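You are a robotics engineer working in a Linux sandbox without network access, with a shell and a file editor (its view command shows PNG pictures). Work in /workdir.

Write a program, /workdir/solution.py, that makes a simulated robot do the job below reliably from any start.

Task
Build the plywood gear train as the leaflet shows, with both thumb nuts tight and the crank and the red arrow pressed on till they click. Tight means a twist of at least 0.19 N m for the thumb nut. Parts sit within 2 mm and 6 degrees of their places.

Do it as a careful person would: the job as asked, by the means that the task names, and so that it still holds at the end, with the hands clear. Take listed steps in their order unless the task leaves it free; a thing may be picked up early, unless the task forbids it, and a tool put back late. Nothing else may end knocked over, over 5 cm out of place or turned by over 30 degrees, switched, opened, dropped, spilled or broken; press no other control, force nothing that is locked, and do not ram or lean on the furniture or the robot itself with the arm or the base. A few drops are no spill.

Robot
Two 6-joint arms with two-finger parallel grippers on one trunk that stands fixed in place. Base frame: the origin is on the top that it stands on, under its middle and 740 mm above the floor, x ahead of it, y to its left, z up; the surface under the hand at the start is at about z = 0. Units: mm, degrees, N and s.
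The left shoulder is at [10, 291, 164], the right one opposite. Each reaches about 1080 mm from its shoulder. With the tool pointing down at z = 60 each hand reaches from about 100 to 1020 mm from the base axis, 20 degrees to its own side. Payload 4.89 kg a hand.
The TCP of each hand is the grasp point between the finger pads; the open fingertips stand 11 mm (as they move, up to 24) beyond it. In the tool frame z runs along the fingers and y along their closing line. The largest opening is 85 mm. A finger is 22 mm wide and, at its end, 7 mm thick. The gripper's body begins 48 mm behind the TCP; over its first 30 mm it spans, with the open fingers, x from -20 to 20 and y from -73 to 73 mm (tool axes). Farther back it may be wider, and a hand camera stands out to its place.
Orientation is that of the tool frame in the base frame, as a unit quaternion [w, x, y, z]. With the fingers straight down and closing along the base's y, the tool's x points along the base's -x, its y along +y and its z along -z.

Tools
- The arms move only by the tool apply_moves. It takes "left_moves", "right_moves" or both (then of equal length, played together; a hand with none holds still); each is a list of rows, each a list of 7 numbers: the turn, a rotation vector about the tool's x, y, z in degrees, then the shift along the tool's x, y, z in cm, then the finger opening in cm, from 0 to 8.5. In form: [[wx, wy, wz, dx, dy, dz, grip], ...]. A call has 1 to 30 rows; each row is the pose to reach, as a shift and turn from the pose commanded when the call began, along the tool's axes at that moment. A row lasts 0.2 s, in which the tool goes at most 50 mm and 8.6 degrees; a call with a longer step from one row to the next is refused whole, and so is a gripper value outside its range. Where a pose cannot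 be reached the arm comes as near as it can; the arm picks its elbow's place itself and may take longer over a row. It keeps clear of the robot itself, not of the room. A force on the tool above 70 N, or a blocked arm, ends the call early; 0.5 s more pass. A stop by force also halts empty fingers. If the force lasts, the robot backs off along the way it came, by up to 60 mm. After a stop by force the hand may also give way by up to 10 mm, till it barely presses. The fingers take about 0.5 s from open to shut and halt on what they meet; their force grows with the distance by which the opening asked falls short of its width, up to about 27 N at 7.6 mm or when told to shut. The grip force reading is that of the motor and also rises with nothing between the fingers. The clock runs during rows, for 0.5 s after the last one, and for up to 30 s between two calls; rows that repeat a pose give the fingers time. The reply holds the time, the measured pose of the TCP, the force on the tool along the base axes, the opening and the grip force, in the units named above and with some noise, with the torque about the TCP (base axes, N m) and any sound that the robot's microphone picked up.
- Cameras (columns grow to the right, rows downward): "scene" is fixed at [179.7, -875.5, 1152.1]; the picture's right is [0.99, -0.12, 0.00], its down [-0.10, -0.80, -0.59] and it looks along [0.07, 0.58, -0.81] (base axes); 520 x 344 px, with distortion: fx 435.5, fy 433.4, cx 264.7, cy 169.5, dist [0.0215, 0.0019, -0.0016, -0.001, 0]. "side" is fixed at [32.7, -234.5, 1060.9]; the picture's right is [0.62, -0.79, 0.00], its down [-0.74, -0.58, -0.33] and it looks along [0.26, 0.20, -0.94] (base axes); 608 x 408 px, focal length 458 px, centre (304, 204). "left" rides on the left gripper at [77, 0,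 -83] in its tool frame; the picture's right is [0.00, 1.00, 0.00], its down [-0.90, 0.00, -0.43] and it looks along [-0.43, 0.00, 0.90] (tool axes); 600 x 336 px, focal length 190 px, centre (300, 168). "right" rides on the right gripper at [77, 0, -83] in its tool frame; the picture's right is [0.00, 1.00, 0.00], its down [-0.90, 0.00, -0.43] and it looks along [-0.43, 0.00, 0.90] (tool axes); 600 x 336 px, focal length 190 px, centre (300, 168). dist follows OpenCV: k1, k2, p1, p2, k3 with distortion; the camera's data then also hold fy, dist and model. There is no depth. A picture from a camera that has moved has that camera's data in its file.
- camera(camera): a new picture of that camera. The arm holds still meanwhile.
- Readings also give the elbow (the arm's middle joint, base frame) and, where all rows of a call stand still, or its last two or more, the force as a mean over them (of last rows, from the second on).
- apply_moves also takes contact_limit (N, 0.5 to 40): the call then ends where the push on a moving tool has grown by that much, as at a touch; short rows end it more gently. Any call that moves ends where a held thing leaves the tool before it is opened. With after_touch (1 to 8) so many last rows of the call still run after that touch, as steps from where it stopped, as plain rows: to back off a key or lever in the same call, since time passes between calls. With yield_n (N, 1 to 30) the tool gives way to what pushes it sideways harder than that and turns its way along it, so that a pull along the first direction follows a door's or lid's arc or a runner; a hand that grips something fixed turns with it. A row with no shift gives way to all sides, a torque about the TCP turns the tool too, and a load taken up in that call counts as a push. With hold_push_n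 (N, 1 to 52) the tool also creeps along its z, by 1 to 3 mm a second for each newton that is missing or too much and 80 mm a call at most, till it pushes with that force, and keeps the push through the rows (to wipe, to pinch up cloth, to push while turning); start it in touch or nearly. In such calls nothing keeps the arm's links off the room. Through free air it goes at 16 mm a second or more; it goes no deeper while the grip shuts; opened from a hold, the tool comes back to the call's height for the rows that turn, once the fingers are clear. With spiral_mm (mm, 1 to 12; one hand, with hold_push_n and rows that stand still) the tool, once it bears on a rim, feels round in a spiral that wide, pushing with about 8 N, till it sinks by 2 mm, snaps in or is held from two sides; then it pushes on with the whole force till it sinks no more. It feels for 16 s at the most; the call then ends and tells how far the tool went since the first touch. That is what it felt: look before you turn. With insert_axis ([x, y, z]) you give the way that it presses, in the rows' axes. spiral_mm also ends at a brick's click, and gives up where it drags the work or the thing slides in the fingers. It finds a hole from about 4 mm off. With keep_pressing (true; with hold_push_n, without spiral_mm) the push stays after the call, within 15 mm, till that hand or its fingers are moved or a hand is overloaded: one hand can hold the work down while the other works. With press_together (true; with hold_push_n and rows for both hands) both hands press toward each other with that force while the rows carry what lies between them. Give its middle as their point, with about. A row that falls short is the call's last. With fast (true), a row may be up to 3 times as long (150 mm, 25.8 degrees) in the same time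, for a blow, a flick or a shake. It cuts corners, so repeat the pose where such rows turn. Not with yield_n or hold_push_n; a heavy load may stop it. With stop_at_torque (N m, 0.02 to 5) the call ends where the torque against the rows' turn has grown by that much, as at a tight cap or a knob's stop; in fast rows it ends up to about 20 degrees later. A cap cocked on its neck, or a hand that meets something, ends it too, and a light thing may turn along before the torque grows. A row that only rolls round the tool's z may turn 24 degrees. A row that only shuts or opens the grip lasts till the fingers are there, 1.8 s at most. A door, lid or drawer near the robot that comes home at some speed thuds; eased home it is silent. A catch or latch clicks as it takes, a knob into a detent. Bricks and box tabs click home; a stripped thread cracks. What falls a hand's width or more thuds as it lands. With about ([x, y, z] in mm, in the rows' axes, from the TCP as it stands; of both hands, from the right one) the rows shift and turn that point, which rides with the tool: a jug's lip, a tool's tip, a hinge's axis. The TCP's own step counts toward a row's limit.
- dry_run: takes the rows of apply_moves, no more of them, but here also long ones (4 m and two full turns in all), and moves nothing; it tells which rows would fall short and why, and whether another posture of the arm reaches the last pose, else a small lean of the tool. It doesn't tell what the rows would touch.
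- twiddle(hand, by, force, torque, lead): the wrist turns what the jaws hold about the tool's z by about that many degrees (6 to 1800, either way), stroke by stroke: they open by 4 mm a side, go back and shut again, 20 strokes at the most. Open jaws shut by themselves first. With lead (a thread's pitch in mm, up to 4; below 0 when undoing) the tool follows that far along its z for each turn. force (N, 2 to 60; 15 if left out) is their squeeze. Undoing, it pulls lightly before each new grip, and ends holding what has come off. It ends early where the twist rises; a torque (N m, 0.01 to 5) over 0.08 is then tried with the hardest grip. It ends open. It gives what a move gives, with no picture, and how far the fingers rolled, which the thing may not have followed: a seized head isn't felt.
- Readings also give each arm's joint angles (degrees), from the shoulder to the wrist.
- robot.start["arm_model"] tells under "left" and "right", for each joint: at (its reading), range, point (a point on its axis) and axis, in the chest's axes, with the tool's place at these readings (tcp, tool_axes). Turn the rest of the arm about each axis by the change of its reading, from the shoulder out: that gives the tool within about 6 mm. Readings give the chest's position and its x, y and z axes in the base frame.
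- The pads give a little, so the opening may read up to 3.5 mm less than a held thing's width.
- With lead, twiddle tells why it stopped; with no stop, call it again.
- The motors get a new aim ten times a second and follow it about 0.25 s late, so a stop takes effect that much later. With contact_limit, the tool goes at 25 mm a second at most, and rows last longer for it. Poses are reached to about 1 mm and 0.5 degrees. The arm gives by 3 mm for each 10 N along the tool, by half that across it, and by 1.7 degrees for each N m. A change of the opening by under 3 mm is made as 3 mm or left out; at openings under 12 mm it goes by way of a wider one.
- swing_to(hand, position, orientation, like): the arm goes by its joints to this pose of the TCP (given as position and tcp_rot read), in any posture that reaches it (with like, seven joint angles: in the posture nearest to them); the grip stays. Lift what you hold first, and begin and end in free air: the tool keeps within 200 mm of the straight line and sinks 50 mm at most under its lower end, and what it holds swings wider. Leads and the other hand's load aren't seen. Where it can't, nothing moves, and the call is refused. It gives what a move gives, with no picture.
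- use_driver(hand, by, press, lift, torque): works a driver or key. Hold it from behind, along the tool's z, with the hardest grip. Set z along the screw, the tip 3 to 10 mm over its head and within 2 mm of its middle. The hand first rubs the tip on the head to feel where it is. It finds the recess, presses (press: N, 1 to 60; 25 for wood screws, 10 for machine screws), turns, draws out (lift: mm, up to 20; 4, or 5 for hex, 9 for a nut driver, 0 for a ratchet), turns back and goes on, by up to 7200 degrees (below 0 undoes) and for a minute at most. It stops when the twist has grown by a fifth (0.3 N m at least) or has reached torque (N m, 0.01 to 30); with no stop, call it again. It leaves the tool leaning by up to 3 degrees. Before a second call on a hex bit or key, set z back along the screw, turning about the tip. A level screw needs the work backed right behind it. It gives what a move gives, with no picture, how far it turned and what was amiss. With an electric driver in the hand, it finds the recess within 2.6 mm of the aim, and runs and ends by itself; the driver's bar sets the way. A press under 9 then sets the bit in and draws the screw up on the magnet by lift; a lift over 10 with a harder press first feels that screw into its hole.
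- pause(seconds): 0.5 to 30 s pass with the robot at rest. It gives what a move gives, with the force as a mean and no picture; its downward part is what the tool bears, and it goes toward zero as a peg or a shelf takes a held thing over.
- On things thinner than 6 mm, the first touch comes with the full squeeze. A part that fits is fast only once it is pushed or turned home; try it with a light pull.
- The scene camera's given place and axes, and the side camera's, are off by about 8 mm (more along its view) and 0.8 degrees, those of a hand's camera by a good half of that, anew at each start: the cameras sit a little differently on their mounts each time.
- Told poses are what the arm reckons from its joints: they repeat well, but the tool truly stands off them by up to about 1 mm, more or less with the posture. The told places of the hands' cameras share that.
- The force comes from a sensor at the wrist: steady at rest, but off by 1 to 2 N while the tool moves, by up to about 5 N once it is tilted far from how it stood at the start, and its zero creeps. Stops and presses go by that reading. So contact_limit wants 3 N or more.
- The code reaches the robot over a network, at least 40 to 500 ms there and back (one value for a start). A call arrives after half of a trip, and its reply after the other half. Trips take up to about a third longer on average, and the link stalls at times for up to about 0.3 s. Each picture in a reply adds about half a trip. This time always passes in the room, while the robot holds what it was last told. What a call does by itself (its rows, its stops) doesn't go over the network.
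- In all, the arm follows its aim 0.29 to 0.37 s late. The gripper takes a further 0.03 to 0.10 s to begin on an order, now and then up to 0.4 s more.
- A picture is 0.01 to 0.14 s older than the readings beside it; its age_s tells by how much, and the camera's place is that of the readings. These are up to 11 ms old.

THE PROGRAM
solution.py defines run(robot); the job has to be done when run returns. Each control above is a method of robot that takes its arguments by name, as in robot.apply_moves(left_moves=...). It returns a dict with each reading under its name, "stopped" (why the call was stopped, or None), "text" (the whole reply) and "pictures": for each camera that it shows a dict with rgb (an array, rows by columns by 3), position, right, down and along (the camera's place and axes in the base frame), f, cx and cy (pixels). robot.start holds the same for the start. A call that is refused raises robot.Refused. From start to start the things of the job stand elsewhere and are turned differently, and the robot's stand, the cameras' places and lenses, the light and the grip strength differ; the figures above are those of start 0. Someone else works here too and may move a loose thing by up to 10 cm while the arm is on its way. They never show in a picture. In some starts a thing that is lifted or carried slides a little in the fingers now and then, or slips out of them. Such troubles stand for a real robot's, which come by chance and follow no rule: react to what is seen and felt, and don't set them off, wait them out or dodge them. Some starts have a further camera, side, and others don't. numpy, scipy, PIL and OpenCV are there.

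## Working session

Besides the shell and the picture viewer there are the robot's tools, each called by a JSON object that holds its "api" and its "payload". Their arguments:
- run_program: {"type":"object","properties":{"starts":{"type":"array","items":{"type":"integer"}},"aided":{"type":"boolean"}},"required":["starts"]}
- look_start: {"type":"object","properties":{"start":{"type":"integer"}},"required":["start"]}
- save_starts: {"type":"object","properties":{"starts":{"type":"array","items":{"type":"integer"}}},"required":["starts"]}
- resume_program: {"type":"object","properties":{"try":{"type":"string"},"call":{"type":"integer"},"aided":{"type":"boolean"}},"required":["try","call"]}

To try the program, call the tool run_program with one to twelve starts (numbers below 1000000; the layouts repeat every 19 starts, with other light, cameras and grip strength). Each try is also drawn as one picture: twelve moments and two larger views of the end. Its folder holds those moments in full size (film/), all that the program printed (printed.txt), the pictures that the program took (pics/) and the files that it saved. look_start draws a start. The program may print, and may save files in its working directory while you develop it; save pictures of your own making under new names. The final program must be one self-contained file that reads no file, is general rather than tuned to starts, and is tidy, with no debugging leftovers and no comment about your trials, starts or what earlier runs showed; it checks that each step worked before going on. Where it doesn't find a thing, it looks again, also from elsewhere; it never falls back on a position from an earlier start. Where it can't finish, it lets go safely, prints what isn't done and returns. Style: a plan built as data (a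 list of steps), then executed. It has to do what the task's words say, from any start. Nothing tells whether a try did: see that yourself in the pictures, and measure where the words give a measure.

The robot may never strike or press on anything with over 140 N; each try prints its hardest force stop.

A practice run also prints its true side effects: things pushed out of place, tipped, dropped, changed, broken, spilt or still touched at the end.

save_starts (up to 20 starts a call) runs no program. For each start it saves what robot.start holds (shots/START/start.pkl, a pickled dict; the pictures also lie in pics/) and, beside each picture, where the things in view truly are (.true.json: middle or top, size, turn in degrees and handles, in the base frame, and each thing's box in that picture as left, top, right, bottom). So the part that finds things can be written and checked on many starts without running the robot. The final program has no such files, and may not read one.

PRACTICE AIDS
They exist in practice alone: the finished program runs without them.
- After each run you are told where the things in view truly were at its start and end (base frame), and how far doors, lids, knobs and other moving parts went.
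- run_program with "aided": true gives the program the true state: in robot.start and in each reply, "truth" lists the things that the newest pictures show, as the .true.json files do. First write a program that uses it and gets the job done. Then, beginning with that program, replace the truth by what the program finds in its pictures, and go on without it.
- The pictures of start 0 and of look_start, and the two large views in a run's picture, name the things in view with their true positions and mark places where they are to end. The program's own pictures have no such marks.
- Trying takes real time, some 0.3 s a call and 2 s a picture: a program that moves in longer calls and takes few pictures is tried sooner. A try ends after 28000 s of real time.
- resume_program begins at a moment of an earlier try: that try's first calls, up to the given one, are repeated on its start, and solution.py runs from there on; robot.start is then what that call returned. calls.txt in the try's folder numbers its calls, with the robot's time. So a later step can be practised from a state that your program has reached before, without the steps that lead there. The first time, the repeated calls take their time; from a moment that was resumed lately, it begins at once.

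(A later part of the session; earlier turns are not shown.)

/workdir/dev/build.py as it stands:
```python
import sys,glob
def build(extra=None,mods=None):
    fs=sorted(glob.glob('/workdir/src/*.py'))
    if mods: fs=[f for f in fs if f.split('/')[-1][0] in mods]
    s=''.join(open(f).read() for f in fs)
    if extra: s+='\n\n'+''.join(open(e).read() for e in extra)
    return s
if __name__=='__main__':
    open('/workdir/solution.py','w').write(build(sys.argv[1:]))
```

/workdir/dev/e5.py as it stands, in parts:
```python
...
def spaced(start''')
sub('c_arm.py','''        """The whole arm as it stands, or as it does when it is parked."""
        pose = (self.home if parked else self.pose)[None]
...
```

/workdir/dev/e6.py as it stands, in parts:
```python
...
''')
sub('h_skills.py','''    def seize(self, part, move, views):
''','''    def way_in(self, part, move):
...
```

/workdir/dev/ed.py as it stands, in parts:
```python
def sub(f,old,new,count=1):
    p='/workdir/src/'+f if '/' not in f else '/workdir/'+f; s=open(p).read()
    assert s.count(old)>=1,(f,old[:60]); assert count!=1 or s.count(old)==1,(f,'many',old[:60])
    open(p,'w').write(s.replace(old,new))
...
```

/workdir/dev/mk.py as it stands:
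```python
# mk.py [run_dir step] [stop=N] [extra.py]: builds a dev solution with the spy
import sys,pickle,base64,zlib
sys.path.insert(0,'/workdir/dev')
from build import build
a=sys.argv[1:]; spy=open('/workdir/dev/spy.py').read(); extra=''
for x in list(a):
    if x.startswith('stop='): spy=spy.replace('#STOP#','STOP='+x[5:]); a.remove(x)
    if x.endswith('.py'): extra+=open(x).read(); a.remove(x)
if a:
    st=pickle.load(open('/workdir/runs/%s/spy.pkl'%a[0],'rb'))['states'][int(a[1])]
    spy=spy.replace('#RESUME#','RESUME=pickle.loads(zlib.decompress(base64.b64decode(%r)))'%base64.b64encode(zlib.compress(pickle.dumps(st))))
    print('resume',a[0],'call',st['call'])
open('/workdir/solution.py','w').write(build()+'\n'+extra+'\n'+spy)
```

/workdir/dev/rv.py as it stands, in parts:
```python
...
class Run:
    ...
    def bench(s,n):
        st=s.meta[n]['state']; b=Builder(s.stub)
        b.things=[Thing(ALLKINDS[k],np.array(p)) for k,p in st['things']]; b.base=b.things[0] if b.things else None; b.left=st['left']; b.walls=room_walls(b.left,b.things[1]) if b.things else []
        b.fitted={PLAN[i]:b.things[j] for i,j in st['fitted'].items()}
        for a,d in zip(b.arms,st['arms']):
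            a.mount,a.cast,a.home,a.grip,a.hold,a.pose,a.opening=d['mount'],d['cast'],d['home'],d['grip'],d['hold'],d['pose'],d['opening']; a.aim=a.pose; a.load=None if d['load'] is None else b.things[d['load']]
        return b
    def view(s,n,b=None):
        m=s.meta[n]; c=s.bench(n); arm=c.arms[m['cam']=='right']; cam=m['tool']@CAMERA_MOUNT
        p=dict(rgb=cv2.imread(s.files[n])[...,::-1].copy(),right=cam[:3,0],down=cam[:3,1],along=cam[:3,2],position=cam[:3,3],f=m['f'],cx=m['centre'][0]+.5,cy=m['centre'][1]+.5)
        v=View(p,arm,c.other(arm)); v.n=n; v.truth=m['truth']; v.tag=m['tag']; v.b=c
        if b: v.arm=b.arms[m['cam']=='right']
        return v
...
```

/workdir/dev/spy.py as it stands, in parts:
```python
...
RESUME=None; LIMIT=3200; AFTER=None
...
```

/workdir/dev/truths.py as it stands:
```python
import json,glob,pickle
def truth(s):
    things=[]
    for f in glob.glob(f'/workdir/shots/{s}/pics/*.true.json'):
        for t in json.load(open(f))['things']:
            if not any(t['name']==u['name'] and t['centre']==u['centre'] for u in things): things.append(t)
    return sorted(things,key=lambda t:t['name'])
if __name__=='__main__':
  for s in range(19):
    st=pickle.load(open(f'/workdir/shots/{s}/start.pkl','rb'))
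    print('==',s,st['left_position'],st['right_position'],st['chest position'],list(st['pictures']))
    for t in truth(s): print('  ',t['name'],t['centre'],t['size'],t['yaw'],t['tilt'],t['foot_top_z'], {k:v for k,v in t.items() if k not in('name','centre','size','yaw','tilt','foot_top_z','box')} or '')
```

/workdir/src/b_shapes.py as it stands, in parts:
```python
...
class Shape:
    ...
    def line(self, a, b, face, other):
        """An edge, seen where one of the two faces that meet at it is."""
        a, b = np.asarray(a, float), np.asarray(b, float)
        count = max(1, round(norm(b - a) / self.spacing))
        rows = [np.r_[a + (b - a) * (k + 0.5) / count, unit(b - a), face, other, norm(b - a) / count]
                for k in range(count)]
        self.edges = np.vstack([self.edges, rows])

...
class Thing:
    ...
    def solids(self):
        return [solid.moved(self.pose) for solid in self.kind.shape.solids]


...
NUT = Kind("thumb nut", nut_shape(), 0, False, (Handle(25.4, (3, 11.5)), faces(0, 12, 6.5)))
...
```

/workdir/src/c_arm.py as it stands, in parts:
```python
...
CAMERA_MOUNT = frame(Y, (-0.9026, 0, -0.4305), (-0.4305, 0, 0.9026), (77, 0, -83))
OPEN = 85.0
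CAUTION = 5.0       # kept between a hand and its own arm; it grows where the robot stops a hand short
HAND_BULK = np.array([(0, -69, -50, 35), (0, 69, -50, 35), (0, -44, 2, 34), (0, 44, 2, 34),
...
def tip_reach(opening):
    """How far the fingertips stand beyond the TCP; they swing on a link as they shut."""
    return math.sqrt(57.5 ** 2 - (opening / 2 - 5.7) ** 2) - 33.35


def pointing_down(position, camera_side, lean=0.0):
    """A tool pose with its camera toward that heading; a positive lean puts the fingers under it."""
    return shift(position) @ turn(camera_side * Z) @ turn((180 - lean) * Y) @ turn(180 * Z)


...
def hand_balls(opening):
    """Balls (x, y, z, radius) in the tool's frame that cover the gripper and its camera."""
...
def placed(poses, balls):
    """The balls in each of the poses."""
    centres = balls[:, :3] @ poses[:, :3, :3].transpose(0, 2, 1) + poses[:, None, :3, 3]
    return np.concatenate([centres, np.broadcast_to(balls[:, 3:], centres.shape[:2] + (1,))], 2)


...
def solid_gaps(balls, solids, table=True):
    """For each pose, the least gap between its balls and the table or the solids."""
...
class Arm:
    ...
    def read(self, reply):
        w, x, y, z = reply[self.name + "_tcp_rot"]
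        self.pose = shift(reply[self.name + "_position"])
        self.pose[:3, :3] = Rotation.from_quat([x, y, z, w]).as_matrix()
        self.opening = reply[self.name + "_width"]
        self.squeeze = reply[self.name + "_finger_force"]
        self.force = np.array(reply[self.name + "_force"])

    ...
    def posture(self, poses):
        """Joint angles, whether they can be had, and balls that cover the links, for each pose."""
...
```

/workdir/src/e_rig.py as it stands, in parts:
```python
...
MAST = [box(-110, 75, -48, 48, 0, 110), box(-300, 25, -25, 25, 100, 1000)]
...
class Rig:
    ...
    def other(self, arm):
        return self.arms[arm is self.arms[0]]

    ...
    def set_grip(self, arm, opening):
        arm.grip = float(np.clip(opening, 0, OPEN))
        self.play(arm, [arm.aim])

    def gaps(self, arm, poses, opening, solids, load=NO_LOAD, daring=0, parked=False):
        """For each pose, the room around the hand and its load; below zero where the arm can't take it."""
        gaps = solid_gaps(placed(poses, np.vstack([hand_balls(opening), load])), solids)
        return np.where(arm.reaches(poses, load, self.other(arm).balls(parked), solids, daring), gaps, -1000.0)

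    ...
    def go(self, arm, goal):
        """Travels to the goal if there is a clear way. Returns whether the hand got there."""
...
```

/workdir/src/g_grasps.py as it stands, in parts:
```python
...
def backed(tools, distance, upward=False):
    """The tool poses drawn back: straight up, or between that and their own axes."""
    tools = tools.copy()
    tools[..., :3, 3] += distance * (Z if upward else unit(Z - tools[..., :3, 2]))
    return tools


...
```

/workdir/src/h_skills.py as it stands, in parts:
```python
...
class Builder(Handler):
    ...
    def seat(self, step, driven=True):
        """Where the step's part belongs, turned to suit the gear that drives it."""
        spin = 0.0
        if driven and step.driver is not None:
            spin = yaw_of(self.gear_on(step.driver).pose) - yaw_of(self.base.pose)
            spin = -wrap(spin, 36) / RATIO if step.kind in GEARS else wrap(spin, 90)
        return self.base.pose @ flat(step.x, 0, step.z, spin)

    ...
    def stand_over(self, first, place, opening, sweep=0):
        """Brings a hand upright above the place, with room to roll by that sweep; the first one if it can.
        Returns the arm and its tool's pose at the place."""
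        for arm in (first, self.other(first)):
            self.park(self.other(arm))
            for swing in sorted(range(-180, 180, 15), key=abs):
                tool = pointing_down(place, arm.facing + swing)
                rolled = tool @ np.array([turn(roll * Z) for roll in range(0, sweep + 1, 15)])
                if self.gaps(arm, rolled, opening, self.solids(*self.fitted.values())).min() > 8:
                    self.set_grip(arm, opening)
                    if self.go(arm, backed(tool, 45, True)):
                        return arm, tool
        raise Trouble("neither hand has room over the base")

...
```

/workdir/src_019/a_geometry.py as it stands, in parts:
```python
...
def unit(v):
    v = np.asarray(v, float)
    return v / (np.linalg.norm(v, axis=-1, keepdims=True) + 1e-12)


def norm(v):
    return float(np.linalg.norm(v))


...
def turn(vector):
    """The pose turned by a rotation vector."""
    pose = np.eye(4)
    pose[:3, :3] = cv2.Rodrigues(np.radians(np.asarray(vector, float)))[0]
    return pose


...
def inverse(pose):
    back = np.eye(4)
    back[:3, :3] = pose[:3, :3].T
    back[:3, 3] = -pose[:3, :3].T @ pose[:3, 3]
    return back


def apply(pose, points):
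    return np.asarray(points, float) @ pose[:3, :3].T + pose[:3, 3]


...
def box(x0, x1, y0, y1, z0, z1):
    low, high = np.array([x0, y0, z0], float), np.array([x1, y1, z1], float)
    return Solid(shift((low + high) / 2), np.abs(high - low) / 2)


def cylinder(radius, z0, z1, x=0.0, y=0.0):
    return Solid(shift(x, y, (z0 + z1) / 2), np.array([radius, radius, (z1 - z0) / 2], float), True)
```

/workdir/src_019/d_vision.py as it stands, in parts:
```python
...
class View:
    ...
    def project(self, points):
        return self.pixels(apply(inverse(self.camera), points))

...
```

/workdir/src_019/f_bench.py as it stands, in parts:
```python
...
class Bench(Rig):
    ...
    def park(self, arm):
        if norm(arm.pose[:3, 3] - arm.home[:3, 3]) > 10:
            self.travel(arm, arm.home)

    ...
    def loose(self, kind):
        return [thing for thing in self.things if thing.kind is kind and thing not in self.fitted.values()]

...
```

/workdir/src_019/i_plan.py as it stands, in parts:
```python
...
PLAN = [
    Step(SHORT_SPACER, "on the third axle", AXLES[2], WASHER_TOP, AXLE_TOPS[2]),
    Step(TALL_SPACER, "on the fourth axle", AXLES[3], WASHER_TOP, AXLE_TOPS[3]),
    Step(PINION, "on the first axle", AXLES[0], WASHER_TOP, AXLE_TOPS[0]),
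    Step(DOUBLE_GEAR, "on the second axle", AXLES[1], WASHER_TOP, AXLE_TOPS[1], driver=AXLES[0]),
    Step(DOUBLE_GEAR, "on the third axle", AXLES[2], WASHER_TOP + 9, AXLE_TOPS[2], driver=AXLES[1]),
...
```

```bash
cd /workdir && cat src/d_vision2.py
```

```text
# ----------------------------------------------------------------------------
# Searching: colour tells where to look, and many poses are tried there.
# ----------------------------------------------------------------------------

TABLE = (90, 560, -700, 760)        # where things are looked for: x and y from and to
PLAIN = 0.62                        # how sure a find is that needs no rival
BOARDS = (BRIDGE_BOARD, GEAR_BOARD)


def rotations(vectors):
    return Rotation.from_rotvec(vectors, degrees=True).as_matrix()


class Search:
    """A search in some pictures among known things. It covers the table, the boards and the things beneath."""

    def __init__(self, views, known, beneath=()):
        self.views = views
        self.beneath = beneath
        self.solids, self.floors = [], []
        self.open = {view: view.open_pixels([]) for view in views}
        self.random = np.random.default_rng(0)
        for thing in known:
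            self.add(thing)

    def add(self, thing):
        """What a known thing covers in the pictures is left out from now on, unless it is searched on."""
        solids, searched = thing.solids(), thing.kind in BOARDS or thing in self.beneath
        floors = solids[:1] if thing.kind in (BASE, *BOARDS) else solids if searched else []
        self.floors += [(thing.kind, solid) for solid in floors]
        if thing.kind not in BOARDS:
            self.solids += solids
            for view, solid in itertools.product(self.views, solids[len(floors) if searched else 0:]):
                corners = apply(inverse(view.camera) @ solid.pose, solid.corners(1.0))
                if corners[:, 2].max() > 30:
                    corners[:, 2] = np.maximum(corners[:, 2], 30)
                    cv2.fillConvexPoly(self.open[view], cv2.convexHull(view.pixels(corners).round().astype("i4")), 0)

    def floor(self, kind, points):
        """The height at which the kind would rest at the points."""
        heights = np.zeros(points.shape[:-1])
        for owner, solid in self.floors:
            local = np.abs((points[..., :2] - solid.pose[:2, 3]) @ solid.pose[:2, :2])
            beyond = np.linalg.norm(local, axis=-1) - solid.half[0] if solid.round else (local - solid.half[:2]).max(-1)
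            top = CRADLE_TOP if (kind, owner) == (BRIDGE, BRIDGE_BOARD) else solid.pose[2, 3] + solid.half[2]
            heights = np.maximum(heights, top * (beyond < -2.5))
        return heights

    def resting(self, kind, turns, anchors, places):
        """Poses with these turns, with the anchor points over these places, let down onto the table."""
        poses = np.tile(np.eye(4), (len(turns), 1, 1))
        poses[:, :3, :3] = turns
        poses[:, :2, 3] = places - (turns @ anchors[..., None])[:, :2, 0]
        if not kind.yaws:
            hull = kind.hull @ turns.transpose(0, 2, 1) + poses[:, None, :3, 3]
            poses[:, 2, 3] = (self.floor(kind, hull) - hull[..., 2]).max(1)
        return poses

    def seeds(self, kind, area):
        """Places in the area with a patch of the kind's colour, the likeliest first."""
        colour, size = kind.colour, kind.patch_size
        step = max(2.5, size / 12)
        grid = np.dstack(np.meshgrid(np.arange(*area[:2], step), np.arange(*area[2:], step), 0.0))
        grid[..., 2] = self.floor(kind, grid) + kind.patch_height
        total, weight = 0, 0.02
        for view in self.views:
            pixels = view.project(grid)
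            seen = sample(self.open[view], pixels) * (250 / np.linalg.norm(grid - view.camera[:3, 3], axis=2)) ** 3
            total, weight = total + seen * sample(view.paint(colour), pixels), weight + seen
        middle, around = (cv2.GaussianBlur(total / weight, (0, 0), k * size / step) for k in (0.4, 1.2))
        response = middle - around
        peaks = (response > 0.07) & (response >= cv2.dilate(response, np.ones((1 + int(2 * size / step),) * 2)))
        peaks &= response > 0.25 * response.max()
        return grid[peaks][np.argsort(-response[peaks])][:10]

    def best_views(self, kind, place, count):
        """The views that show most of the kind at that place."""
        ring = place + np.column_stack([circle(0.7 * kind.radius, corners=12), np.zeros(12)])
        worth = {view: sample(self.open[view], view.project(ring)[None]).mean() ** 2
                 / (norm(view.camera[:3, 3] - place) + kind.radius) for view in self.views}
        ranked = sorted(self.views, key=worth.get, reverse=True)[:count]
        return [view for view in ranked if worth[view] > 0.4 * worth[ranked[0]]]

    def scores(self, kind, poses, views):
        """How much of the right colours and edges each pose covers."""
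        shape, total = kind.shape, np.zeros(len(poses))
        for view in views:
            local = inverse(view.camera) @ poses
            turns, origins = local[:, :3, :3].transpose(0, 2, 1), local[:, None, :3, 3]
            eyes = -(origins @ local[:, :3, :3])[:, 0]
            for colour, spots in shape.spots.items():
                pixels = view.pixels(spots[:, :3] @ turns + origins)
                worth = (sample(view.paint(colour), pixels) - 0.4) * sample(self.open[view], pixels)
                area = np.maximum(cosines(eyes, spots[:, :3], spots[:, 3:6]), 0) * spots[:, 6]
                total += 2 * (worth * area).sum(1) / spots[:, 6].sum() / len(shape.spots)
            points, along, lengths = shape.outline(eyes, 1 + len(shape.edges) // 130 * 2)
            points = points @ turns + origins
            pixels = view.pixels(points)
            along = (view.pixels(points + along @ turns) - pixels) * points[..., 2:] / view.f
            sector = np.round(np.arctan2(along[..., 1], along[..., 0]) * 8 / np.pi).astype(int) % 8
            column, row = np.moveaxis(np.clip(pixels + 0.5, 0, view.size - 1).astype(int), 2, 0)
            worth = (view.edge_maps()[sector, row, column] - 0.3) * sample(self.open[view], pixels)
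            total += 2 * (worth * lengths * np.linalg.norm(along, axis=2)).sum(1) / shape.edges[:, 12].sum()
        return total / len(views)

    def climb(self, kind, turns, seed, views, tilting, keep=10, brood=20):
        """Starts from each turn at the seed and improves the best poses by trial. Returns them, the best first."""
        anchor, size = kind.patch.mean(0), kind.patch_size
        anchors = anchor + (self.random.choice(kind.patch, len(turns)) - anchor) * self.random.random((len(turns), 1))
        poses = self.resting(kind, turns, anchors, seed[:2])
        poses = poses[np.argsort(-self.scores(kind, poses, views))[:keep]]
        for scale in (1, 0.8, 0.6, 0.4, 0.3, 0.2, 0.12, 0.07):
            young = np.repeat(poses, brood, 0)
            steps = self.random.normal(0, scale, (len(young), 5)) * (np.arange(len(young)) % brood > 0)[:, None]
            turns = rotations(steps[:, 2:] * (tilting, tilting, 1) * min(13, 700 / kind.radius)) @ young[:, :3, :3]
            places = (young[:, :3, :3] @ anchor + young[:, :3, 3])[:, :2] + steps[:, :2] * (2 + 0.2 * size)
            young = self.resting(kind, turns, anchor, places)
            scores = self.scores(kind, young, views).reshape(-1, brood)
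            poses = young[scores.argmax(1) + brood * np.arange(len(scores))]
        return poses[np.argsort(-scores.max(1))]

    def likeness(self, kind, pose, views):
        """From 0 to 1: whether enough of the kind in that pose is in sight and has the right colours."""
        facing, seen, agreeing = 1e-6, 1e-6, 0
        for view, (colour, spots) in itertools.product(views, kind.shape.spots.items()):
            eye = apply(inverse(pose), view.camera[:3, 3])
            area = np.maximum(cosines(eye[None], spots[:, :3], spots[:, 3:6]), 0) * spots[:, 6]
            pixels = view.project(apply(pose, spots[:, :3]))[None]
            in_sight = area * sample(self.open[view], pixels)
            facing, seen = facing + area.sum(), seen + in_sight.sum()
            agreeing += (in_sight * sample(view.paint(colour), pixels)).sum()
        return ramp(seen / facing, 0.1, 0.5) * ramp(agreeing / seen, 0.15, 0.45)

    def polish(self, kind, pose, views):
        """Fits a pose to the edges, level if it is nearly so. Returns it and how sure it is."""
        widths = (8, 5, 3, 2, 1.5, 1, 1) if kind.radius > 100 else (2.5, 2, 1.5, 1, 1)
        if off_level(pose) > 4:
            pose, support = fit(kind, pose, views, self.solids, LYING, widths)
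        if off_level(pose) <= 4:
            level = turn(aligning(pose[:3, 2], Z * np.sign(pose[2, 2]))) @ pose
            pose = self.resting(kind, level[None, :3, :3], kind.middle, apply(pose, kind.middle)[:2])[0]
            pose, support = fit(kind, pose, views, self.solids, FLAT, widths)
        return pose, (support + 0.3 * self.scores(kind, pose[None], views)[0]) * self.likeness(kind, pose, views)

    def spun(self, kind, pose, views):
        """The pose turned about its axis to where it fits best."""
        if kind is LEAFLET or not kind.period:
            return pose
        spins = pose @ np.array([turn(angle * Z) for angle in np.arange(0, kind.period, 2.0)])
        return spins[self.scores(kind, spins, views).argmax()]

    def examine(self, kind, seed):
        """The pose that fits best at the seed, and how sure it is."""
        large = kind.radius > 100
        views = self.best_views(kind, seed, 4 if large else 3)
        if not views:
            return None, 0.0
        upright = rotations(np.outer(np.linspace(*kind.yaws or (0, 360), 900 if large else 180), Z))
        starts = [(upright, False)]
        if not kind.yaws:
            starts.append((Rotation.random(700, self.random).as_matrix(), True))
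            if not kind.reversible:
                starts.append((upright @ rotations([180, 0, 0]), False))
        found = []
        for turns, tilting in starts:
            poses = self.climb(kind, turns, seed, views, tilting, keep=12 if tilting else 6)
            for pose in poses[:3 if tilting or large else 1]:
                pose, sure = self.polish(kind, self.spun(kind, pose, views), views)
                found.append((pose, sure - 0.03 * (off_level(pose) > 4)))
        return max(found, key=lambda result: result[1])

    def find(self, kind, area=TABLE):
        """The likeliest thing of the kind in the area, or None, and how sure that is."""
        best, surest = None, 0.0
        for seed in self.seeds(kind, area):
            pose, sure = self.examine(kind, seed)
            if sure > surest and not (kind.yaws and self.floor(kind, pose[None, :3, 3]).any()):
                best, surest = Thing(kind, pose), sure
            if sure > PLAIN and kind.radius < 100:
                break
        return best, surest
```

```bash
cd /workdir && export OMP_NUM_THREADS=1 OPENBLAS_NUM_THREADS=1 && cat > dev/v1.py <<'E'
exec(open('/workdir/dev/rv.py').read())
np.set_printoptions(precision=1,suppress=True,linewidth=200)
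for name in('028_start97','027_start96','028_start130'):
    R=Run(name); last=None
    for n,m in R.meta.items():
        t=[t for t in m['truth'] if 'base' in t['name']]
        if t:
            c=(tuple(t[0]['centre']),t[0]['yaw'])
            if c!=last: print(name,n,c,m['tag'][-3:]); last=c
R=Run('028_start97'); b=R.bench(414); step=PLAN[10]; b.fitted[step]=b.loose(NUT)[0]
width=25.4; place=apply(b.seat(step),(tip_reach(width)+3)*Z); print(place)
for arm in b.arms:
    b.other(arm).pose=b.other(arm).home
    for side in range(0,360,15):
        T=pointing_down(place,side)[None]
        J,pos,L=arm.posture(T)
        print(arm.name,side,b.gaps(arm,T,width+13,b.solids(*b.fitted.values())),solid_gaps(placed(T,hand_balls(width+13)),MAST[:1]),solid_gaps(placed(T,hand_balls(width+13)),MAST[1:]),pos,J[0])
E
python dev/v1.py; grep -h twiddle runs/028_start97/log.txt | cut -c1-420
```

```text
028_start97 6 ((231.0, 34.0, 37.0), 176.0) ['survey', 'find_base', 'overview']
028_start97 317 ((231.0, 33.0, 37.0), 176.0) ['attempt', 'put_on', 'slide_on']
028_start97 341 ((232.0, 30.0, 37.0), 177.0) ['attempt', 'put_on', 'slide_on']
028_start97 372 ((232.0, 29.0, 37.0), 176.0) ['attempt', 'put_on', 'slide_on']
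028_start97 383 ((231.0, 28.0, 37.0), 176.0) ['carry_out', 'attempt', 'screw_down']
027_start96 6 ((308.0, 37.0, 37.0), -87.0) ['survey', 'find_base', 'overview']
027_start96 350 ((307.0, 37.0, 37.0), -87.0) ['carry_out', 'attempt', 'screw_down']
027_start96 381 ((306.0, 37.0, 37.0), -87.0) ['attempt', 'put_on', 'slide_on']
027_start96 393 ((305.0, 37.0, 37.0), -87.0) ['carry_out', 'attempt', 'screw_down']
028_start130 6 ((324.0, 62.0, 37.0), -2.0) ['survey', 'find_base', 'overview']
028_start130 228 ((324.0, 63.0, 37.0), -2.0) ['attempt', 'put_on', 'slide_on']
028_start130 434 ((324.0, 62.0, 37.0), -2.0) ['attempt', 'put_on', 'slide_on']
028_start130 445 ((323.0, 61.0, 37.0), -1.0) ['carry_out', 'attempt', 'screw_down']
028_start130 499 ((326.0, 61.0, 37.0), -1.0) ['bring_over', 'bring_over', 'line_up']
028_start130 508 ((326.0, 62.0, 37.0), -1.0) ['attempt', 'put_on', 'slide_on']
028_start130 520 ((326.0, 63.0, 37.0), 0.0) ['carry_out', 'attempt', 'screw_down']
[119.2  35.2  88.7]
left 0 [16.6] [23.7] [19.2] [ True] [  61.1   -4.1  135.1  131.    90.  -118.9]
left 15 [16.6] [19.1] [19.6] [ True] [  61.1   -4.1  135.1  131.    90.  -103.9]
left 30 [12.4] [12.4] [66.2] [ True] [ 61.1  -4.1 135.1 131.   90.  -88.9]
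left 45 [2.8] [2.8] [66.2] [ True] [ 61.1  -4.1 135.1 131.   90.  -73.9]
left 60 [-6.] [-6.] [66.2] [ True] [ 61.1  -4.1 135.1 131.   90.  -58.9]
left 75 [-6.8] [-6.8] [22.9] [ True] [ 61.1  -4.1 135.1 131.   90.  -43.9]
left 90 [-6.7] [-6.7] [16.4] [ True] [ 61.1  -4.1 135.1 131.   90.  -28.9]
left 105 [-6.8] [-6.8] [16.9] [ True] [ 61.1  -4.1 135.1 131.   90.  -13.9]
left 120 [-6.2] [-6.2] [66.2] [ True] [ 61.1  -4.1 135.1 131.   90.    1.1]
left 135 [-2.9] [-2.9] [30.4] [ True] [ 61.1  -4.1 135.1 131.   90.   16.1]
left 150 [3.8] [3.8] [26.1] [ True] [ 61.1  -4.1 135.1 131.   90.   31.1]
left 165 [5.2] [13.] [5.2] [ True] [ 61.1  -4.1 135.1 131.   90.   46.1]
left 180 [-12.5] [23.7] [-12.5] [ True] [ 61.1  -4.1 135.1 131.   90.   61.1]
left 195 [-13.1] [19.1] [-13.1] [ True] [ 61.1  -4.1 135.1 131.   90.   76.1]
left 210 [-5.1] [12.4] [-5.1] [ True] [ 61.1  -4.1 135.1 131.   90.   91.1]
left 225 [2.8] [2.8] [7.6] [ True] [ 61.1  -4.1 135.1 131.   90.  106.1]
left 240 [-6.] [-6.] [66.2] [ True] [ 61.1  -4.1 135.1 131.   90.  121.1]
left 255 [-6.8] [-6.8] [22.9] [ True] [ 61.1  -4.1 135.1 131.   90.  136.1]
left 270 [-6.7] [-6.7] [16.4] [ True] [ 61.1  -4.1 135.1 131.   90.  151.1]
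left 285 [-6.8] [-6.8] [16.9] [ True] [ 61.1  -4.1 135.1 131.   90.  166.1]
left 300 [-1000.] [-6.2] [66.2] [False] [  61.1   -4.1  135.1  131.    90.  -178.9]
left 315 [-2.9] [-2.9] [66.2] [ True] [  61.1   -4.1  135.1  131.    90.  -163.9]
left 330 [3.8] [3.8] [66.2] [ True] [  61.1   -4.1  135.1  131.    90.  -148.9]
left 345 [13.] [13.] [23.6] [ True] [  61.1   -4.1  135.1  131.    90.  -133.9]
right 0 [16.6] [23.7] [19.2] [ True] [  65.6    5.7  125.1  130.8   90.  -114.4]
right 15 [16.6] [19.1] [19.6] [ True] [  65.6    5.7  125.1  130.8   90.  -129.4]
right 30 [12.4] [12.4] [66.2] [ True] [  65.6    5.7  125.1  130.8   90.  -144.4]
right 45 [2.8] [2.8] [66.2] [ True] [  65.6    5.7  125.1  130.8   90.  -159.4]
right 60 [-1000.] [-6.] [66.2] [False] [  65.6    5.7  125.1  130.8   90.  -174.4]
right 75 [-6.8] [-6.8] [22.9] [ True] [ 65.6   5.7 125.1 130.8  90.  170.6]
right 90 [-6.7] [-6.7] [16.4] [ True] [ 65.6   5.7 125.1 130.8  90.  155.6]
right 105 [-6.8] [-6.8] [16.9] [ True] [ 65.6   5.7 125.1 130.8  90.  140.6]
right 120 [-6.2] [-6.2] [66.2] [ True] [ 65.6   5.7 125.1 130.8  90.  125.6]
right 135 [-2.9] [-2.9] [30.4] [ True] [ 65.6   5.7 125.1 130.8  90.  110.6]
right 150 [3.8] [3.8] [26.1] [ True] [ 65.6   5.7 125.1 130.8  90.   95.6]
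right 165 [5.2] [13.] [5.2] [ True] [ 65.6   5.7 125.1 130.8  90.   80.6]
right 180 [-12.5] [23.7] [-12.5] [ True] [ 65.6   5.7 125.1 130.8  90.   65.6]
right 195 [-13.1] [19.1] [-13.1] [ True] [ 65.6   5.7 125.1 130.8  90.   50.6]
right 210 [-5.1] [12.4] [-5.1] [ True] [ 65.6   5.7 125.1 130.8  90.   35.6]
right 225 [2.8] [2.8] [7.6] [ True] [ 65.6   5.7 125.1 130.8  90.   20.6]
right 240 [-6.] [-6.] [66.2] [ True] [ 65.6   5.7 125.1 130.8  90.    5.6]
right 255 [-6.8] [-6.8] [22.9] [ True] [ 65.6   5.7 125.1 130.8  90.   -9.4]
right 270 [-6.7] [-6.7] [16.4] [ True] [ 65.6   5.7 125.1 130.8  90.  -24.4]
right 285 [-6.8] [-6.8] [16.9] [ True] [ 65.6   5.7 125.1 130.8  90.  -39.4]
right 300 [-6.2] [-6.2] [66.2] [ True] [ 65.6   5.7 125.1 130.8  90.  -54.4]
right 315 [-2.9] [-2.9] [66.2] [ True] [ 65.6   5.7 125.1 130.8  90.  -69.4]
right 330 [3.8] [3.8] [66.2] [ True] [ 65.6   5.7 125.1 130.8  90.  -84.4]
right 345 [13.] [13.] [23.6] [ True] [ 65.6   5.7 125.1 130.8  90.  -99.4]
  #379 843s twiddle r0 hand=right by=1440.0 torque=0.27 lead=1.0 p[343.   21.3  90.6] F[-0.3 -0.1 -0.5] T[-0.01 -0.02  0.  ] w38.5 fingers rolled: 1180.0 | strokes: 7
  #380 894s twiddle r0 hand=right by=675.85 torque=0.27 lead=1.0 p[342.9  20.6  87.7] F[-0.1  0.1  0. ] T[-0.02  0.02  0.01] w38.5 fingers rolled: 676.0 | strokes: 5
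  #381 930s twiddle r0 hand=right by=360.0 torque=0.27 lead=0.05 p[343.2  20.1  86.7] F[-0.4  0.5  0. ] T[-0.08 -0.04  0.  ] w38.5 fingers rolled: 301.0 | strokes: 4 | stopped: the twist at the wrist rose to the torque asked for
```

```bash
cd /workdir && ls -d runs/*_start{2,21,40,59,78} 2>/dev/null; for r in runs/*_start21; do echo $r; tail -3 $r/printed.txt | cut -c1-400; grep -h twiddle $r/log.txt | cut -c1-300; done; ls runs/028_start97/film | head -20; ls shots/2/pics
```

```text
runs/007_start21
runs/012_start21
runs/007_start21
    t=truth['gear train leaflet']; rig.things.append(Thing(LEAFLET,flat(*t['centre'][:2],0,t['yaw'])@shift(0,-96.5,0)))
      ~~~~~^^^^^^^^^^^^^^^^^^^^^^
KeyError: 'gear train leaflet'
runs/012_start21
EXC Trouble('the left hand did not arrive (out of reach)')
['=== step 2 the crank on the drive pinion call 130 clock 290.2'] ['TROUBLE in attempt : the right hand did not arrive (out of reach)', 'TROUBLE in attempt : the crank is no longer where it was', 'TROUBLE in attempt : the left hand did not arrive (out of reach)', 'TROUBLE in attempt : the left hand did not arrive (out of reach)', 'TROUBLE in carry_out : the left hand did not arrive (out of reach)'
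00_0s.png
01_24s.png
02_64s.png
03_87s.png
04_160s.png
05_209s.png
06_306s.png
07_389s.png
08_544s.png
09_678s.png
10_941s.png
11_992s.png
000_left.json
000_left.png
000_left.true.json
000_right.json
000_right.png
000_right.true.json
000_scene.json
000_scene.png
000_scene.true.json
000_side.json
000_side.png
000_side.true.json
```

View /workdir/runs/028_start97/film.png

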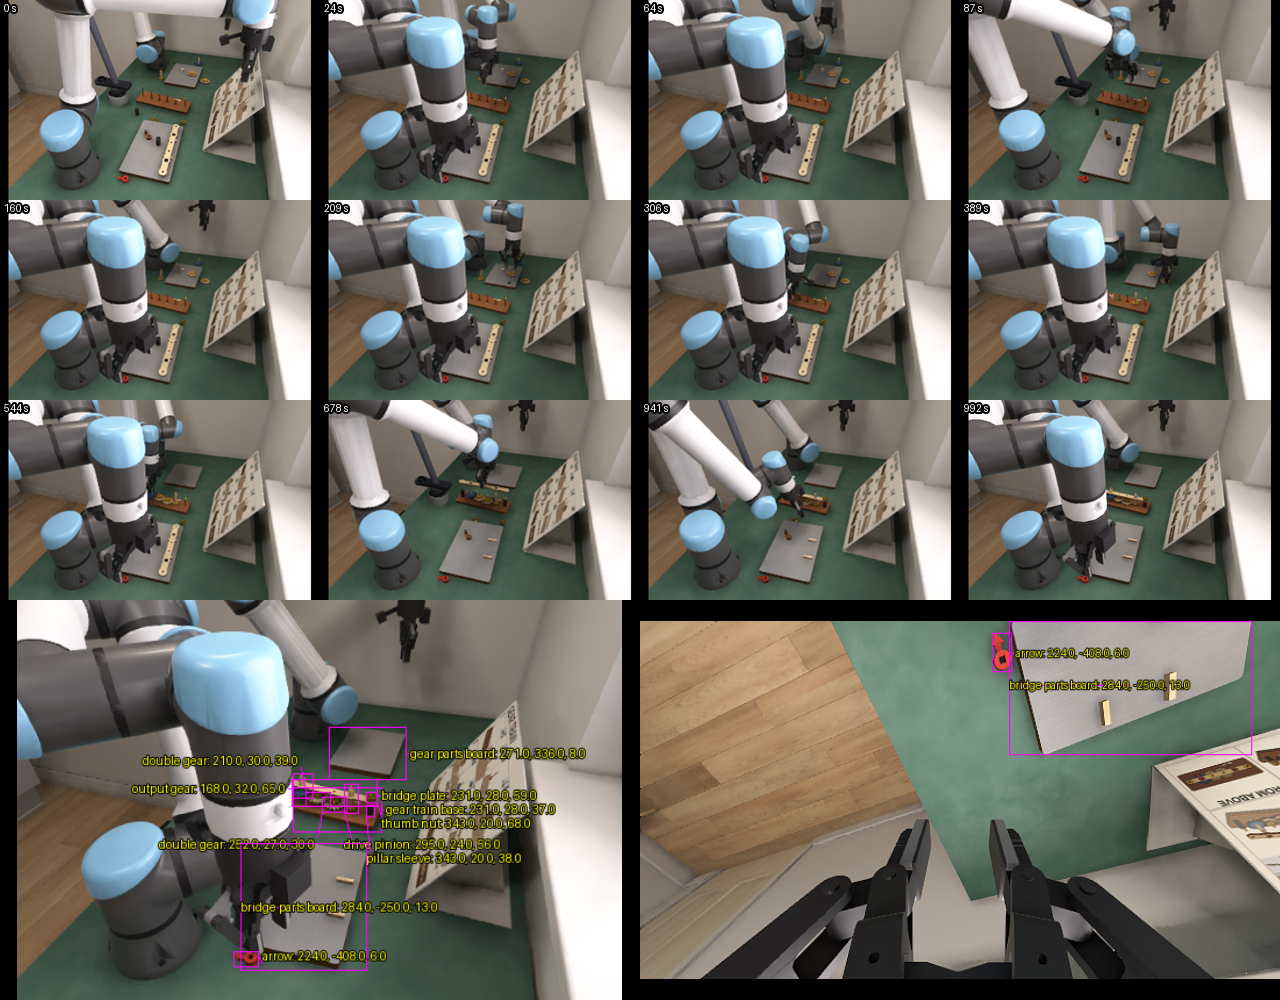

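```bash
cd /workdir && export OMP_NUM_THREADS=1 OPENBLAS_NUM_THREADS=1 && cat > dev/v2.py <<'E'
exec(open('/workdir/dev/rv.py').read())
R=Run('028_start97'); out=[]; target=np.array([20,0,60.])
c=[]
for n in R.meta:
    m=R.meta[n]; cam=m['tool']@CAMERA_MOUNT; l=apply(inverse(cam),target)
    if l[2]>50 and abs(l[0]/l[2])<1.1 and -0.75<l[1]/l[2]<0.15: c.append((norm(l),n,cam[:3,3].round()))
c.sort(key=lambda x:x[0]); pick=[]
for d,n,p in c:
    if all(norm(p-q)>110 for _,_,q in pick): pick.append((d,n,p))
print(pick[:9])
for d,n,p in pick[:6]:
    v=R.view(n); k=2.2; size=480; u=v.project(target[None])[0]; M=np.array([[k,0,size/2-k*u[0]],[0,k,size/2-k*u[1]]],float)
    im=cv2.warpAffine(v.rgb[...,::-1].copy(),M,(size,size),flags=cv2.INTER_CUBIC); im=(255*(im/255.)**.6).astype('u1')
    cs=np.array(list(itertools.product((-110,75),(-48,48),(0,110))),float); P=v.project(cs)
    for i,j in itertools.combinations(range(8),2):
        if (cs[i]!=cs[j]).sum()==1: cv2.line(im,*[tuple(np.round(M@[*P[t],1]).astype(int).tolist()) for t in(i,j)],(0,255,255),1)
    cv2.putText(im,'%d %s'%(n,p),(5,15),0,.5,(255,255,255)); out.append(im)
while len(out)<6: out.append(0*out[0])
cv2.imwrite('/workdir/v/mast.png',np.vstack([np.hstack(out[:3]),np.hstack(out[3:])]))
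E
python dev/v2.py
```

```text
[(181.35651415797562, 278, array([ 60., -96., 208.])), (210.41928421869733, 252, array([ 61., 115., 231.])), (290.6632035421714, 12, array([226.,  92., 243.])), (344.3359741068685, 258, array([184.,   9., 363.]))]
```

View /workdir/v/mast.png

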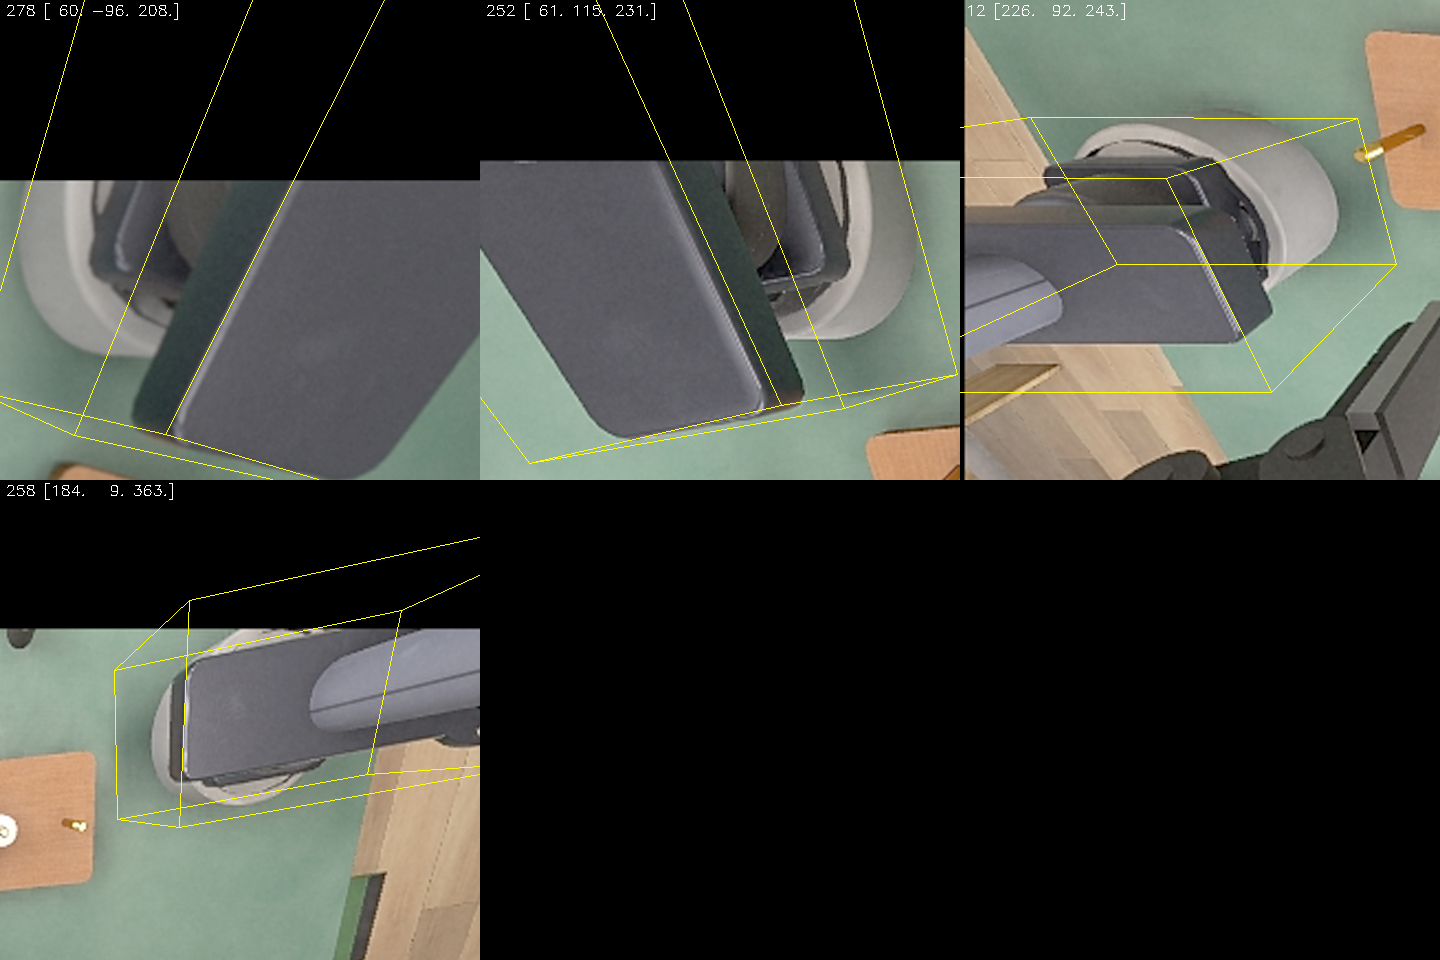

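```bash
cd /workdir && export OMP_NUM_THREADS=1 OPENBLAS_NUM_THREADS=1 && cat > dev/v3.py <<'E'
exec(open('/workdir/dev/rv.py').read())
from scipy.optimize import least_squares
R=Run('028_start97'); target=np.array([20,0,60.]); k=2.2; size=480
V={n:R.view(n) for n in(12,258,252,278)}
def px(n,p): v=V[n]; u=v.project(target[None])[0]; return (np.array(p)-size/2)/k+u
obs=[(12,'side',[(100,226),(200,226)]),(12,'side',[(100,343),(250,343)]),(258,'side',[(200,183),(300,161)]),(258,'side',[(205,297),(320,272)]),
(252,'side',[(0,275),(105,418)]),(252,'side',[(165,162),(280,395)]),(278,'side',[(295,185),(180,415)]),(278,'side',[(478,337),(390,455)]),
(12,'top',[(243,245),(281,322)]),(258,'top',[(187,200),(187,285)]),(252,'top',[(155,436),(265,414)]),(12,'low',[(280,215),(310,300)]),(258,'low',[(171,205),(171,290)])]
def dist(n,a,b,p):
    A,B=V[n].project(np.array([a,b],float)); d=unit(B-A); q=px(n,p)-A; return d[0]*q[1]-d[1]*q[0]
def res(x):
    X_,y0,y1,zt,zb=x; r=[]
    for n,kind,P in obs:
        for p in P:
            if kind=='side': r.append(min((dist(n,(0,y,zt),(60,y,zt),p) for y in(y0,y1)),key=abs))
            else: z=zt if kind=='top' else zb; r.append(dist(n,(X_,-20,z),(X_,20,z),p))
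    return np.array(r)
s=least_squares(res,[75,-28,28,115,90]); print(s.x.round(1),s.fun.round(1))
E
python dev/v3.py; grep -n "MAST" src/*.py; python - <<'E'
exec(open('/workdir/dev/data.py').read())
import inspect
print(tip_reach(38.4),tip_reach(25.4),tip_reach(33.4))
E
```

```text
[ 72.8 -26.1  25.4 107.4  89.6] [-4.5 -4.6 -2.3 -2.3 -2.  -1.4 -0.2  1.5  5.1  0.7  2.8  0.5  0.  -0.5
  1.   0.8  1.   1.2  0.3 -1.4  0.2 -0.9  1.3 -1.4  0.5 -0.7]
src/e_rig.py:9:MAST = [box(-110, 75, -48, 48, 0, 110), box(-300, 25, -25, 25, 100, 1000)]
src/e_rig.py:62:        return MAST + feet + self.walls + [solid for thing in self.things if thing not in but for solid in thing.solids()]
22.54275444992848 23.72232253903813 23.088019100602743
```

```bash
cd /workdir/dev && export OMP_NUM_THREADS=1 OPENBLAS_NUM_THREADS=1 && cat > e7.py <<'E'
from ed import *
sub('e_rig.py','MAST = [box(-110, 75, -48, 48, 0, 110), box(-300, 25, -25, 25, 100, 1000)]','MAST = [cylinder(56, 0, 90), box(-110, 74, -27, 27, 88, 108), box(-300, 25, -25, 25, 100, 1000)]')
sub('h_skills.py','''        for arm in (first, self.other(first)):
            self.park(self.other(arm))
            for swing in sorted(range(-180, 180, 15), key=abs):
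                tool = pointing_down(place, arm.facing + swing)
                rolled = tool @ np.array([turn(roll * Z) for roll in range(0, sweep + 1, 15)])
                if self.gaps(arm, rolled, opening, self.solids(*self.fitted.values())).min() > 8:
                    self.set_grip(arm, opening)
                    if self.go(arm, backed(tool, 45, True)):
                        return arm, tool
''','''        solids = self.solids(*self.fitted.values())
        for least, arm in itertools.product((8, -KNUCKLE_SLACK), (first, self.other(first))):
            self.park(self.other(arm))
            for swing in sorted(range(-180, 180, 15), key=abs):
                tool = pointing_down(place, arm.facing + swing)
                rolled = tool @ np.array([turn(roll * Z) for roll in range(0, sweep + 1, 15)])
                gaps = self.gaps(arm, rolled, opening, solids)
                if gaps[0] > 8 and gaps.min() > least:
                    self.set_grip(arm, opening)
                    if self.go(arm, backed(tool, 45, True)):
                        return arm, tool
''')
sub('c_arm.py','''CAUTION = 5.0 ''','''KNUCKLE_SLACK = 7.0     # the balls that cover the hand stand out by this much before its knuckles
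CAUTION = 5.0 ''')
E
python e7.py; cd ..; grep -n "def cylinder" -A6 src/a_geometry.py; sed -i 's/for name in(.028_start97.,.027_start96.,.028_start130.):/for name in():/; s/MAST\[:1\]/MAST[:2]/; s/MAST\[1:\]/MAST[2:]/' dev/v1.py; python dev/v1.py | grep right; sed -n 1,400p runs/028_start97/calls.txt | tail -3; python dev/mk.py 028_start97 10
```

```text
162:def cylinder(radius, z0, z1, x=0.0, y=0.0):
163-    return Solid(shift(x, y, (z0 + z1) / 2), np.array([radius, radius, (z1 - z0) / 2], float), True)
right 0 [16.6] [25.1] [19.2] [ True] [  65.6    5.7  125.1  130.8   90.  -114.4]
right 15 [16.6] [32.2] [19.6] [ True] [  65.6    5.7  125.1  130.8   90.  -129.4]
right 30 [16.6] [25.] [66.2] [ True] [  65.6    5.7  125.1  130.8   90.  -144.4]
right 45 [16.6] [17.9] [66.2] [ True] [  65.6    5.7  125.1  130.8   90.  -159.4]
right 60 [-1000.] [11.5] [66.2] [False] [  65.6    5.7  125.1  130.8   90.  -174.4]
right 75 [1.3] [1.3] [22.9] [ True] [ 65.6   5.7 125.1 130.8  90.  170.6]
right 90 [-4.6] [-4.6] [16.4] [ True] [ 65.6   5.7 125.1 130.8  90.  155.6]
right 105 [-3.4] [-3.4] [16.9] [ True] [ 65.6   5.7 125.1 130.8  90.  140.6]
right 120 [-4.] [-4.] [66.2] [ True] [ 65.6   5.7 125.1 130.8  90.  125.6]
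right 135 [-0.9] [-0.9] [30.4] [ True] [ 65.6   5.7 125.1 130.8  90.  110.6]
right 150 [5.5] [5.5] [26.1] [ True] [ 65.6   5.7 125.1 130.8  90.   95.6]
right 165 [5.2] [14.5] [5.2] [ True] [ 65.6   5.7 125.1 130.8  90.   80.6]
right 180 [-12.5] [25.1] [-12.5] [ True] [ 65.6   5.7 125.1 130.8  90.   65.6]
right 195 [-13.1] [32.2] [-13.1] [ True] [ 65.6   5.7 125.1 130.8  90.   50.6]
right 210 [-5.1] [25.] [-5.1] [ True] [ 65.6   5.7 125.1 130.8  90.   35.6]
right 225 [7.6] [17.9] [7.6] [ True] [ 65.6   5.7 125.1 130.8  90.   20.6]
right 240 [11.5] [11.5] [66.2] [ True] [ 65.6   5.7 125.1 130.8  90.    5.6]
right 255 [1.3] [1.3] [22.9] [ True] [ 65.6   5.7 125.1 130.8  90.   -9.4]
right 270 [-4.6] [-4.6] [16.4] [ True] [ 65.6   5.7 125.1 130.8  90.  -24.4]
right 285 [-3.4] [-3.4] [16.9] [ True] [ 65.6   5.7 125.1 130.8  90.  -39.4]
right 300 [-4.] [-4.] [66.2] [ True] [ 65.6   5.7 125.1 130.8  90.  -54.4]
right 315 [-0.9] [-0.9] [66.2] [ True] [ 65.6   5.7 125.1 130.8  90.  -69.4]
right 330 [5.5] [5.5] [66.2] [ True] [ 65.6   5.7 125.1 130.8  90.  -84.4]
right 345 [14.5] [14.5] [23.6] [ True] [ 65.6   5.7 125.1 130.8  90.  -99.4]
398 956.3 s apply_moves
399 957.6 s pause
400 957.9 s camera
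resume 028_start97 call 384
```

```bash
cd /workdir && grep -c dry_run runs/028_start97/calls.txt; grep dry_run runs/028_start97/log.txt | awk '{print $1}' | tr '\n' ' '; echo; grep -n "934\.\|933\." runs/028_start97/calls.txt; python - <<'E'
s=open('/workdir/dev/spy.py').read()
s=s.replace("            s.n+=1\n","            s.n+=name!='dry_run'\n")
open('/workdir/dev/spy.py','w').write(s)
s=open('/workdir/dev/mk.py').read()
s=s.replace("    spy=spy.replace('#RESUME#'","""    if a[0][:3] in('027','028'): st['call']-=sum(1 for l in open('/workdir/runs/%s/log.txt'%a[0]) if ' dry_run ' in l and int(l.split()[0][1:])<=st['call'])
    spy=spy.replace('#RESUME#'""")
open('/workdir/dev/mk.py','w').write(s)
E
python dev/mk.py 028_start97 10
```

```text
12
#83 #100 #133 #166 #188 #211 #246 #279 #301 #326 #359 #401 
384:384 934.0 s apply_moves
resume 028_start97 call 373
```

```bash
cd /workdir && python - <<'E'
s=open('/workdir/dev/spy.py').read()
s=s.replace("            s.n+=name!='dry_run'\n","            s.n+=1\n")
open('/workdir/dev/spy.py','w').write(s)
s=open('/workdir/dev/mk.py').read()
s=''.join(l for l in s.splitlines(True) if "in('027','028')" not in l)
open('/workdir/dev/mk.py','w').write(s)
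E
python dev/mk.py 028_start97 10
```

```text
resume 028_start97 call 384
```

{"api": "resume_program", "payload": {"try": "028_start97", "call": 384, "aided": true}}

```text
start 97: the program ran to its end; ended at 1402 s after 155 calls; force stops 0; side effects: none; picture: runs/029_start97/film.png
truly, at the start (base frame, mm): gear train base middle [231.0, 34.0, 37.0], turned 176.0 degrees; drive pinion middle [145.0, 263.0, 34.0], turned 88.0 degrees; double gear middle [315.0, 345.0, 24.0], turned -78.0 degrees; double gear middle [400.0, 311.0, 8.0], turned 18.0 degrees; output gear middle [327.0, 530.0, 25.0], turned -24.0 degrees; short spacer middle [164.0, 494.0, 5.0], turned 60.0 degrees; tall spacer middle [252.0, 367.0, 25.0], turned -138.0 degrees; pillar sleeve middle [137.0, -79.0, 18.0], turned -24.0 degrees; pillar sleeve middle [295.0, -237.0, 34.0], turned -167.0 degrees; bridge plate middle [346.0, -247.0, 28.0], turned -87.0 degrees; thumb nut middle [357.0, -76.0, 6.0], turned 39.0 degrees; thumb nut middle [232.0, -101.0, 6.0], turned -169.0 degrees; crank middle [240.0, -210.0, 27.0], turned -133.0 degrees; arrow middle [224.0, -408.0, 6.0], turned -89.0 degrees; gear train leaflet middle [563.0, 1.0, 133.0], turned -91.0 degrees; gear parts board middle [271.0, 336.0, 8.0], turned -91.0 degrees
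truly, at the end (base frame, mm): gear train base middle [231.0, 26.0, 37.0], turned 177.0 degrees; drive pinion middle [295.0, 23.0, 56.0], turned -3.0 degrees; double gear middle [210.0, 27.0, 39.0], turned -3.0 degrees; double gear middle [252.0, 25.0, 30.0], turned -3.0 degrees; output gear middle [167.0, 29.0, 65.0], turned -2.0 degrees; short spacer middle [210.0, 27.0, 27.0], turned -136.0 degrees; tall spacer middle [167.0, 29.0, 31.0], turned -92.0 degrees; pillar sleeve middle [343.0, 20.0, 38.0], turned -37.0 degrees; pillar sleeve middle [119.0, 32.0, 38.0], turned 108.0 degrees; bridge plate middle [231.0, 26.0, 59.0], turned 177.0 degrees; thumb nut middle [343.0, 20.0, 68.0], turned -126.0 degrees; thumb nut middle [119.0, 32.0, 68.0], turned -94.0 degrees; crank middle [295.0, 35.0, 91.0], turned 177.0 degrees; arrow middle [168.0, 40.0, 86.0], turned 178.0 degrees; gear parts board middle [271.0, 336.0, 8.0], turned -91.0 degrees; bridge parts board middle [284.0, -250.0, 13.0], turned -87.0 degrees
['step 12 '] [] ['The gear train is built.', 'END clock 1402.1 cpu 9 MB 204']
```

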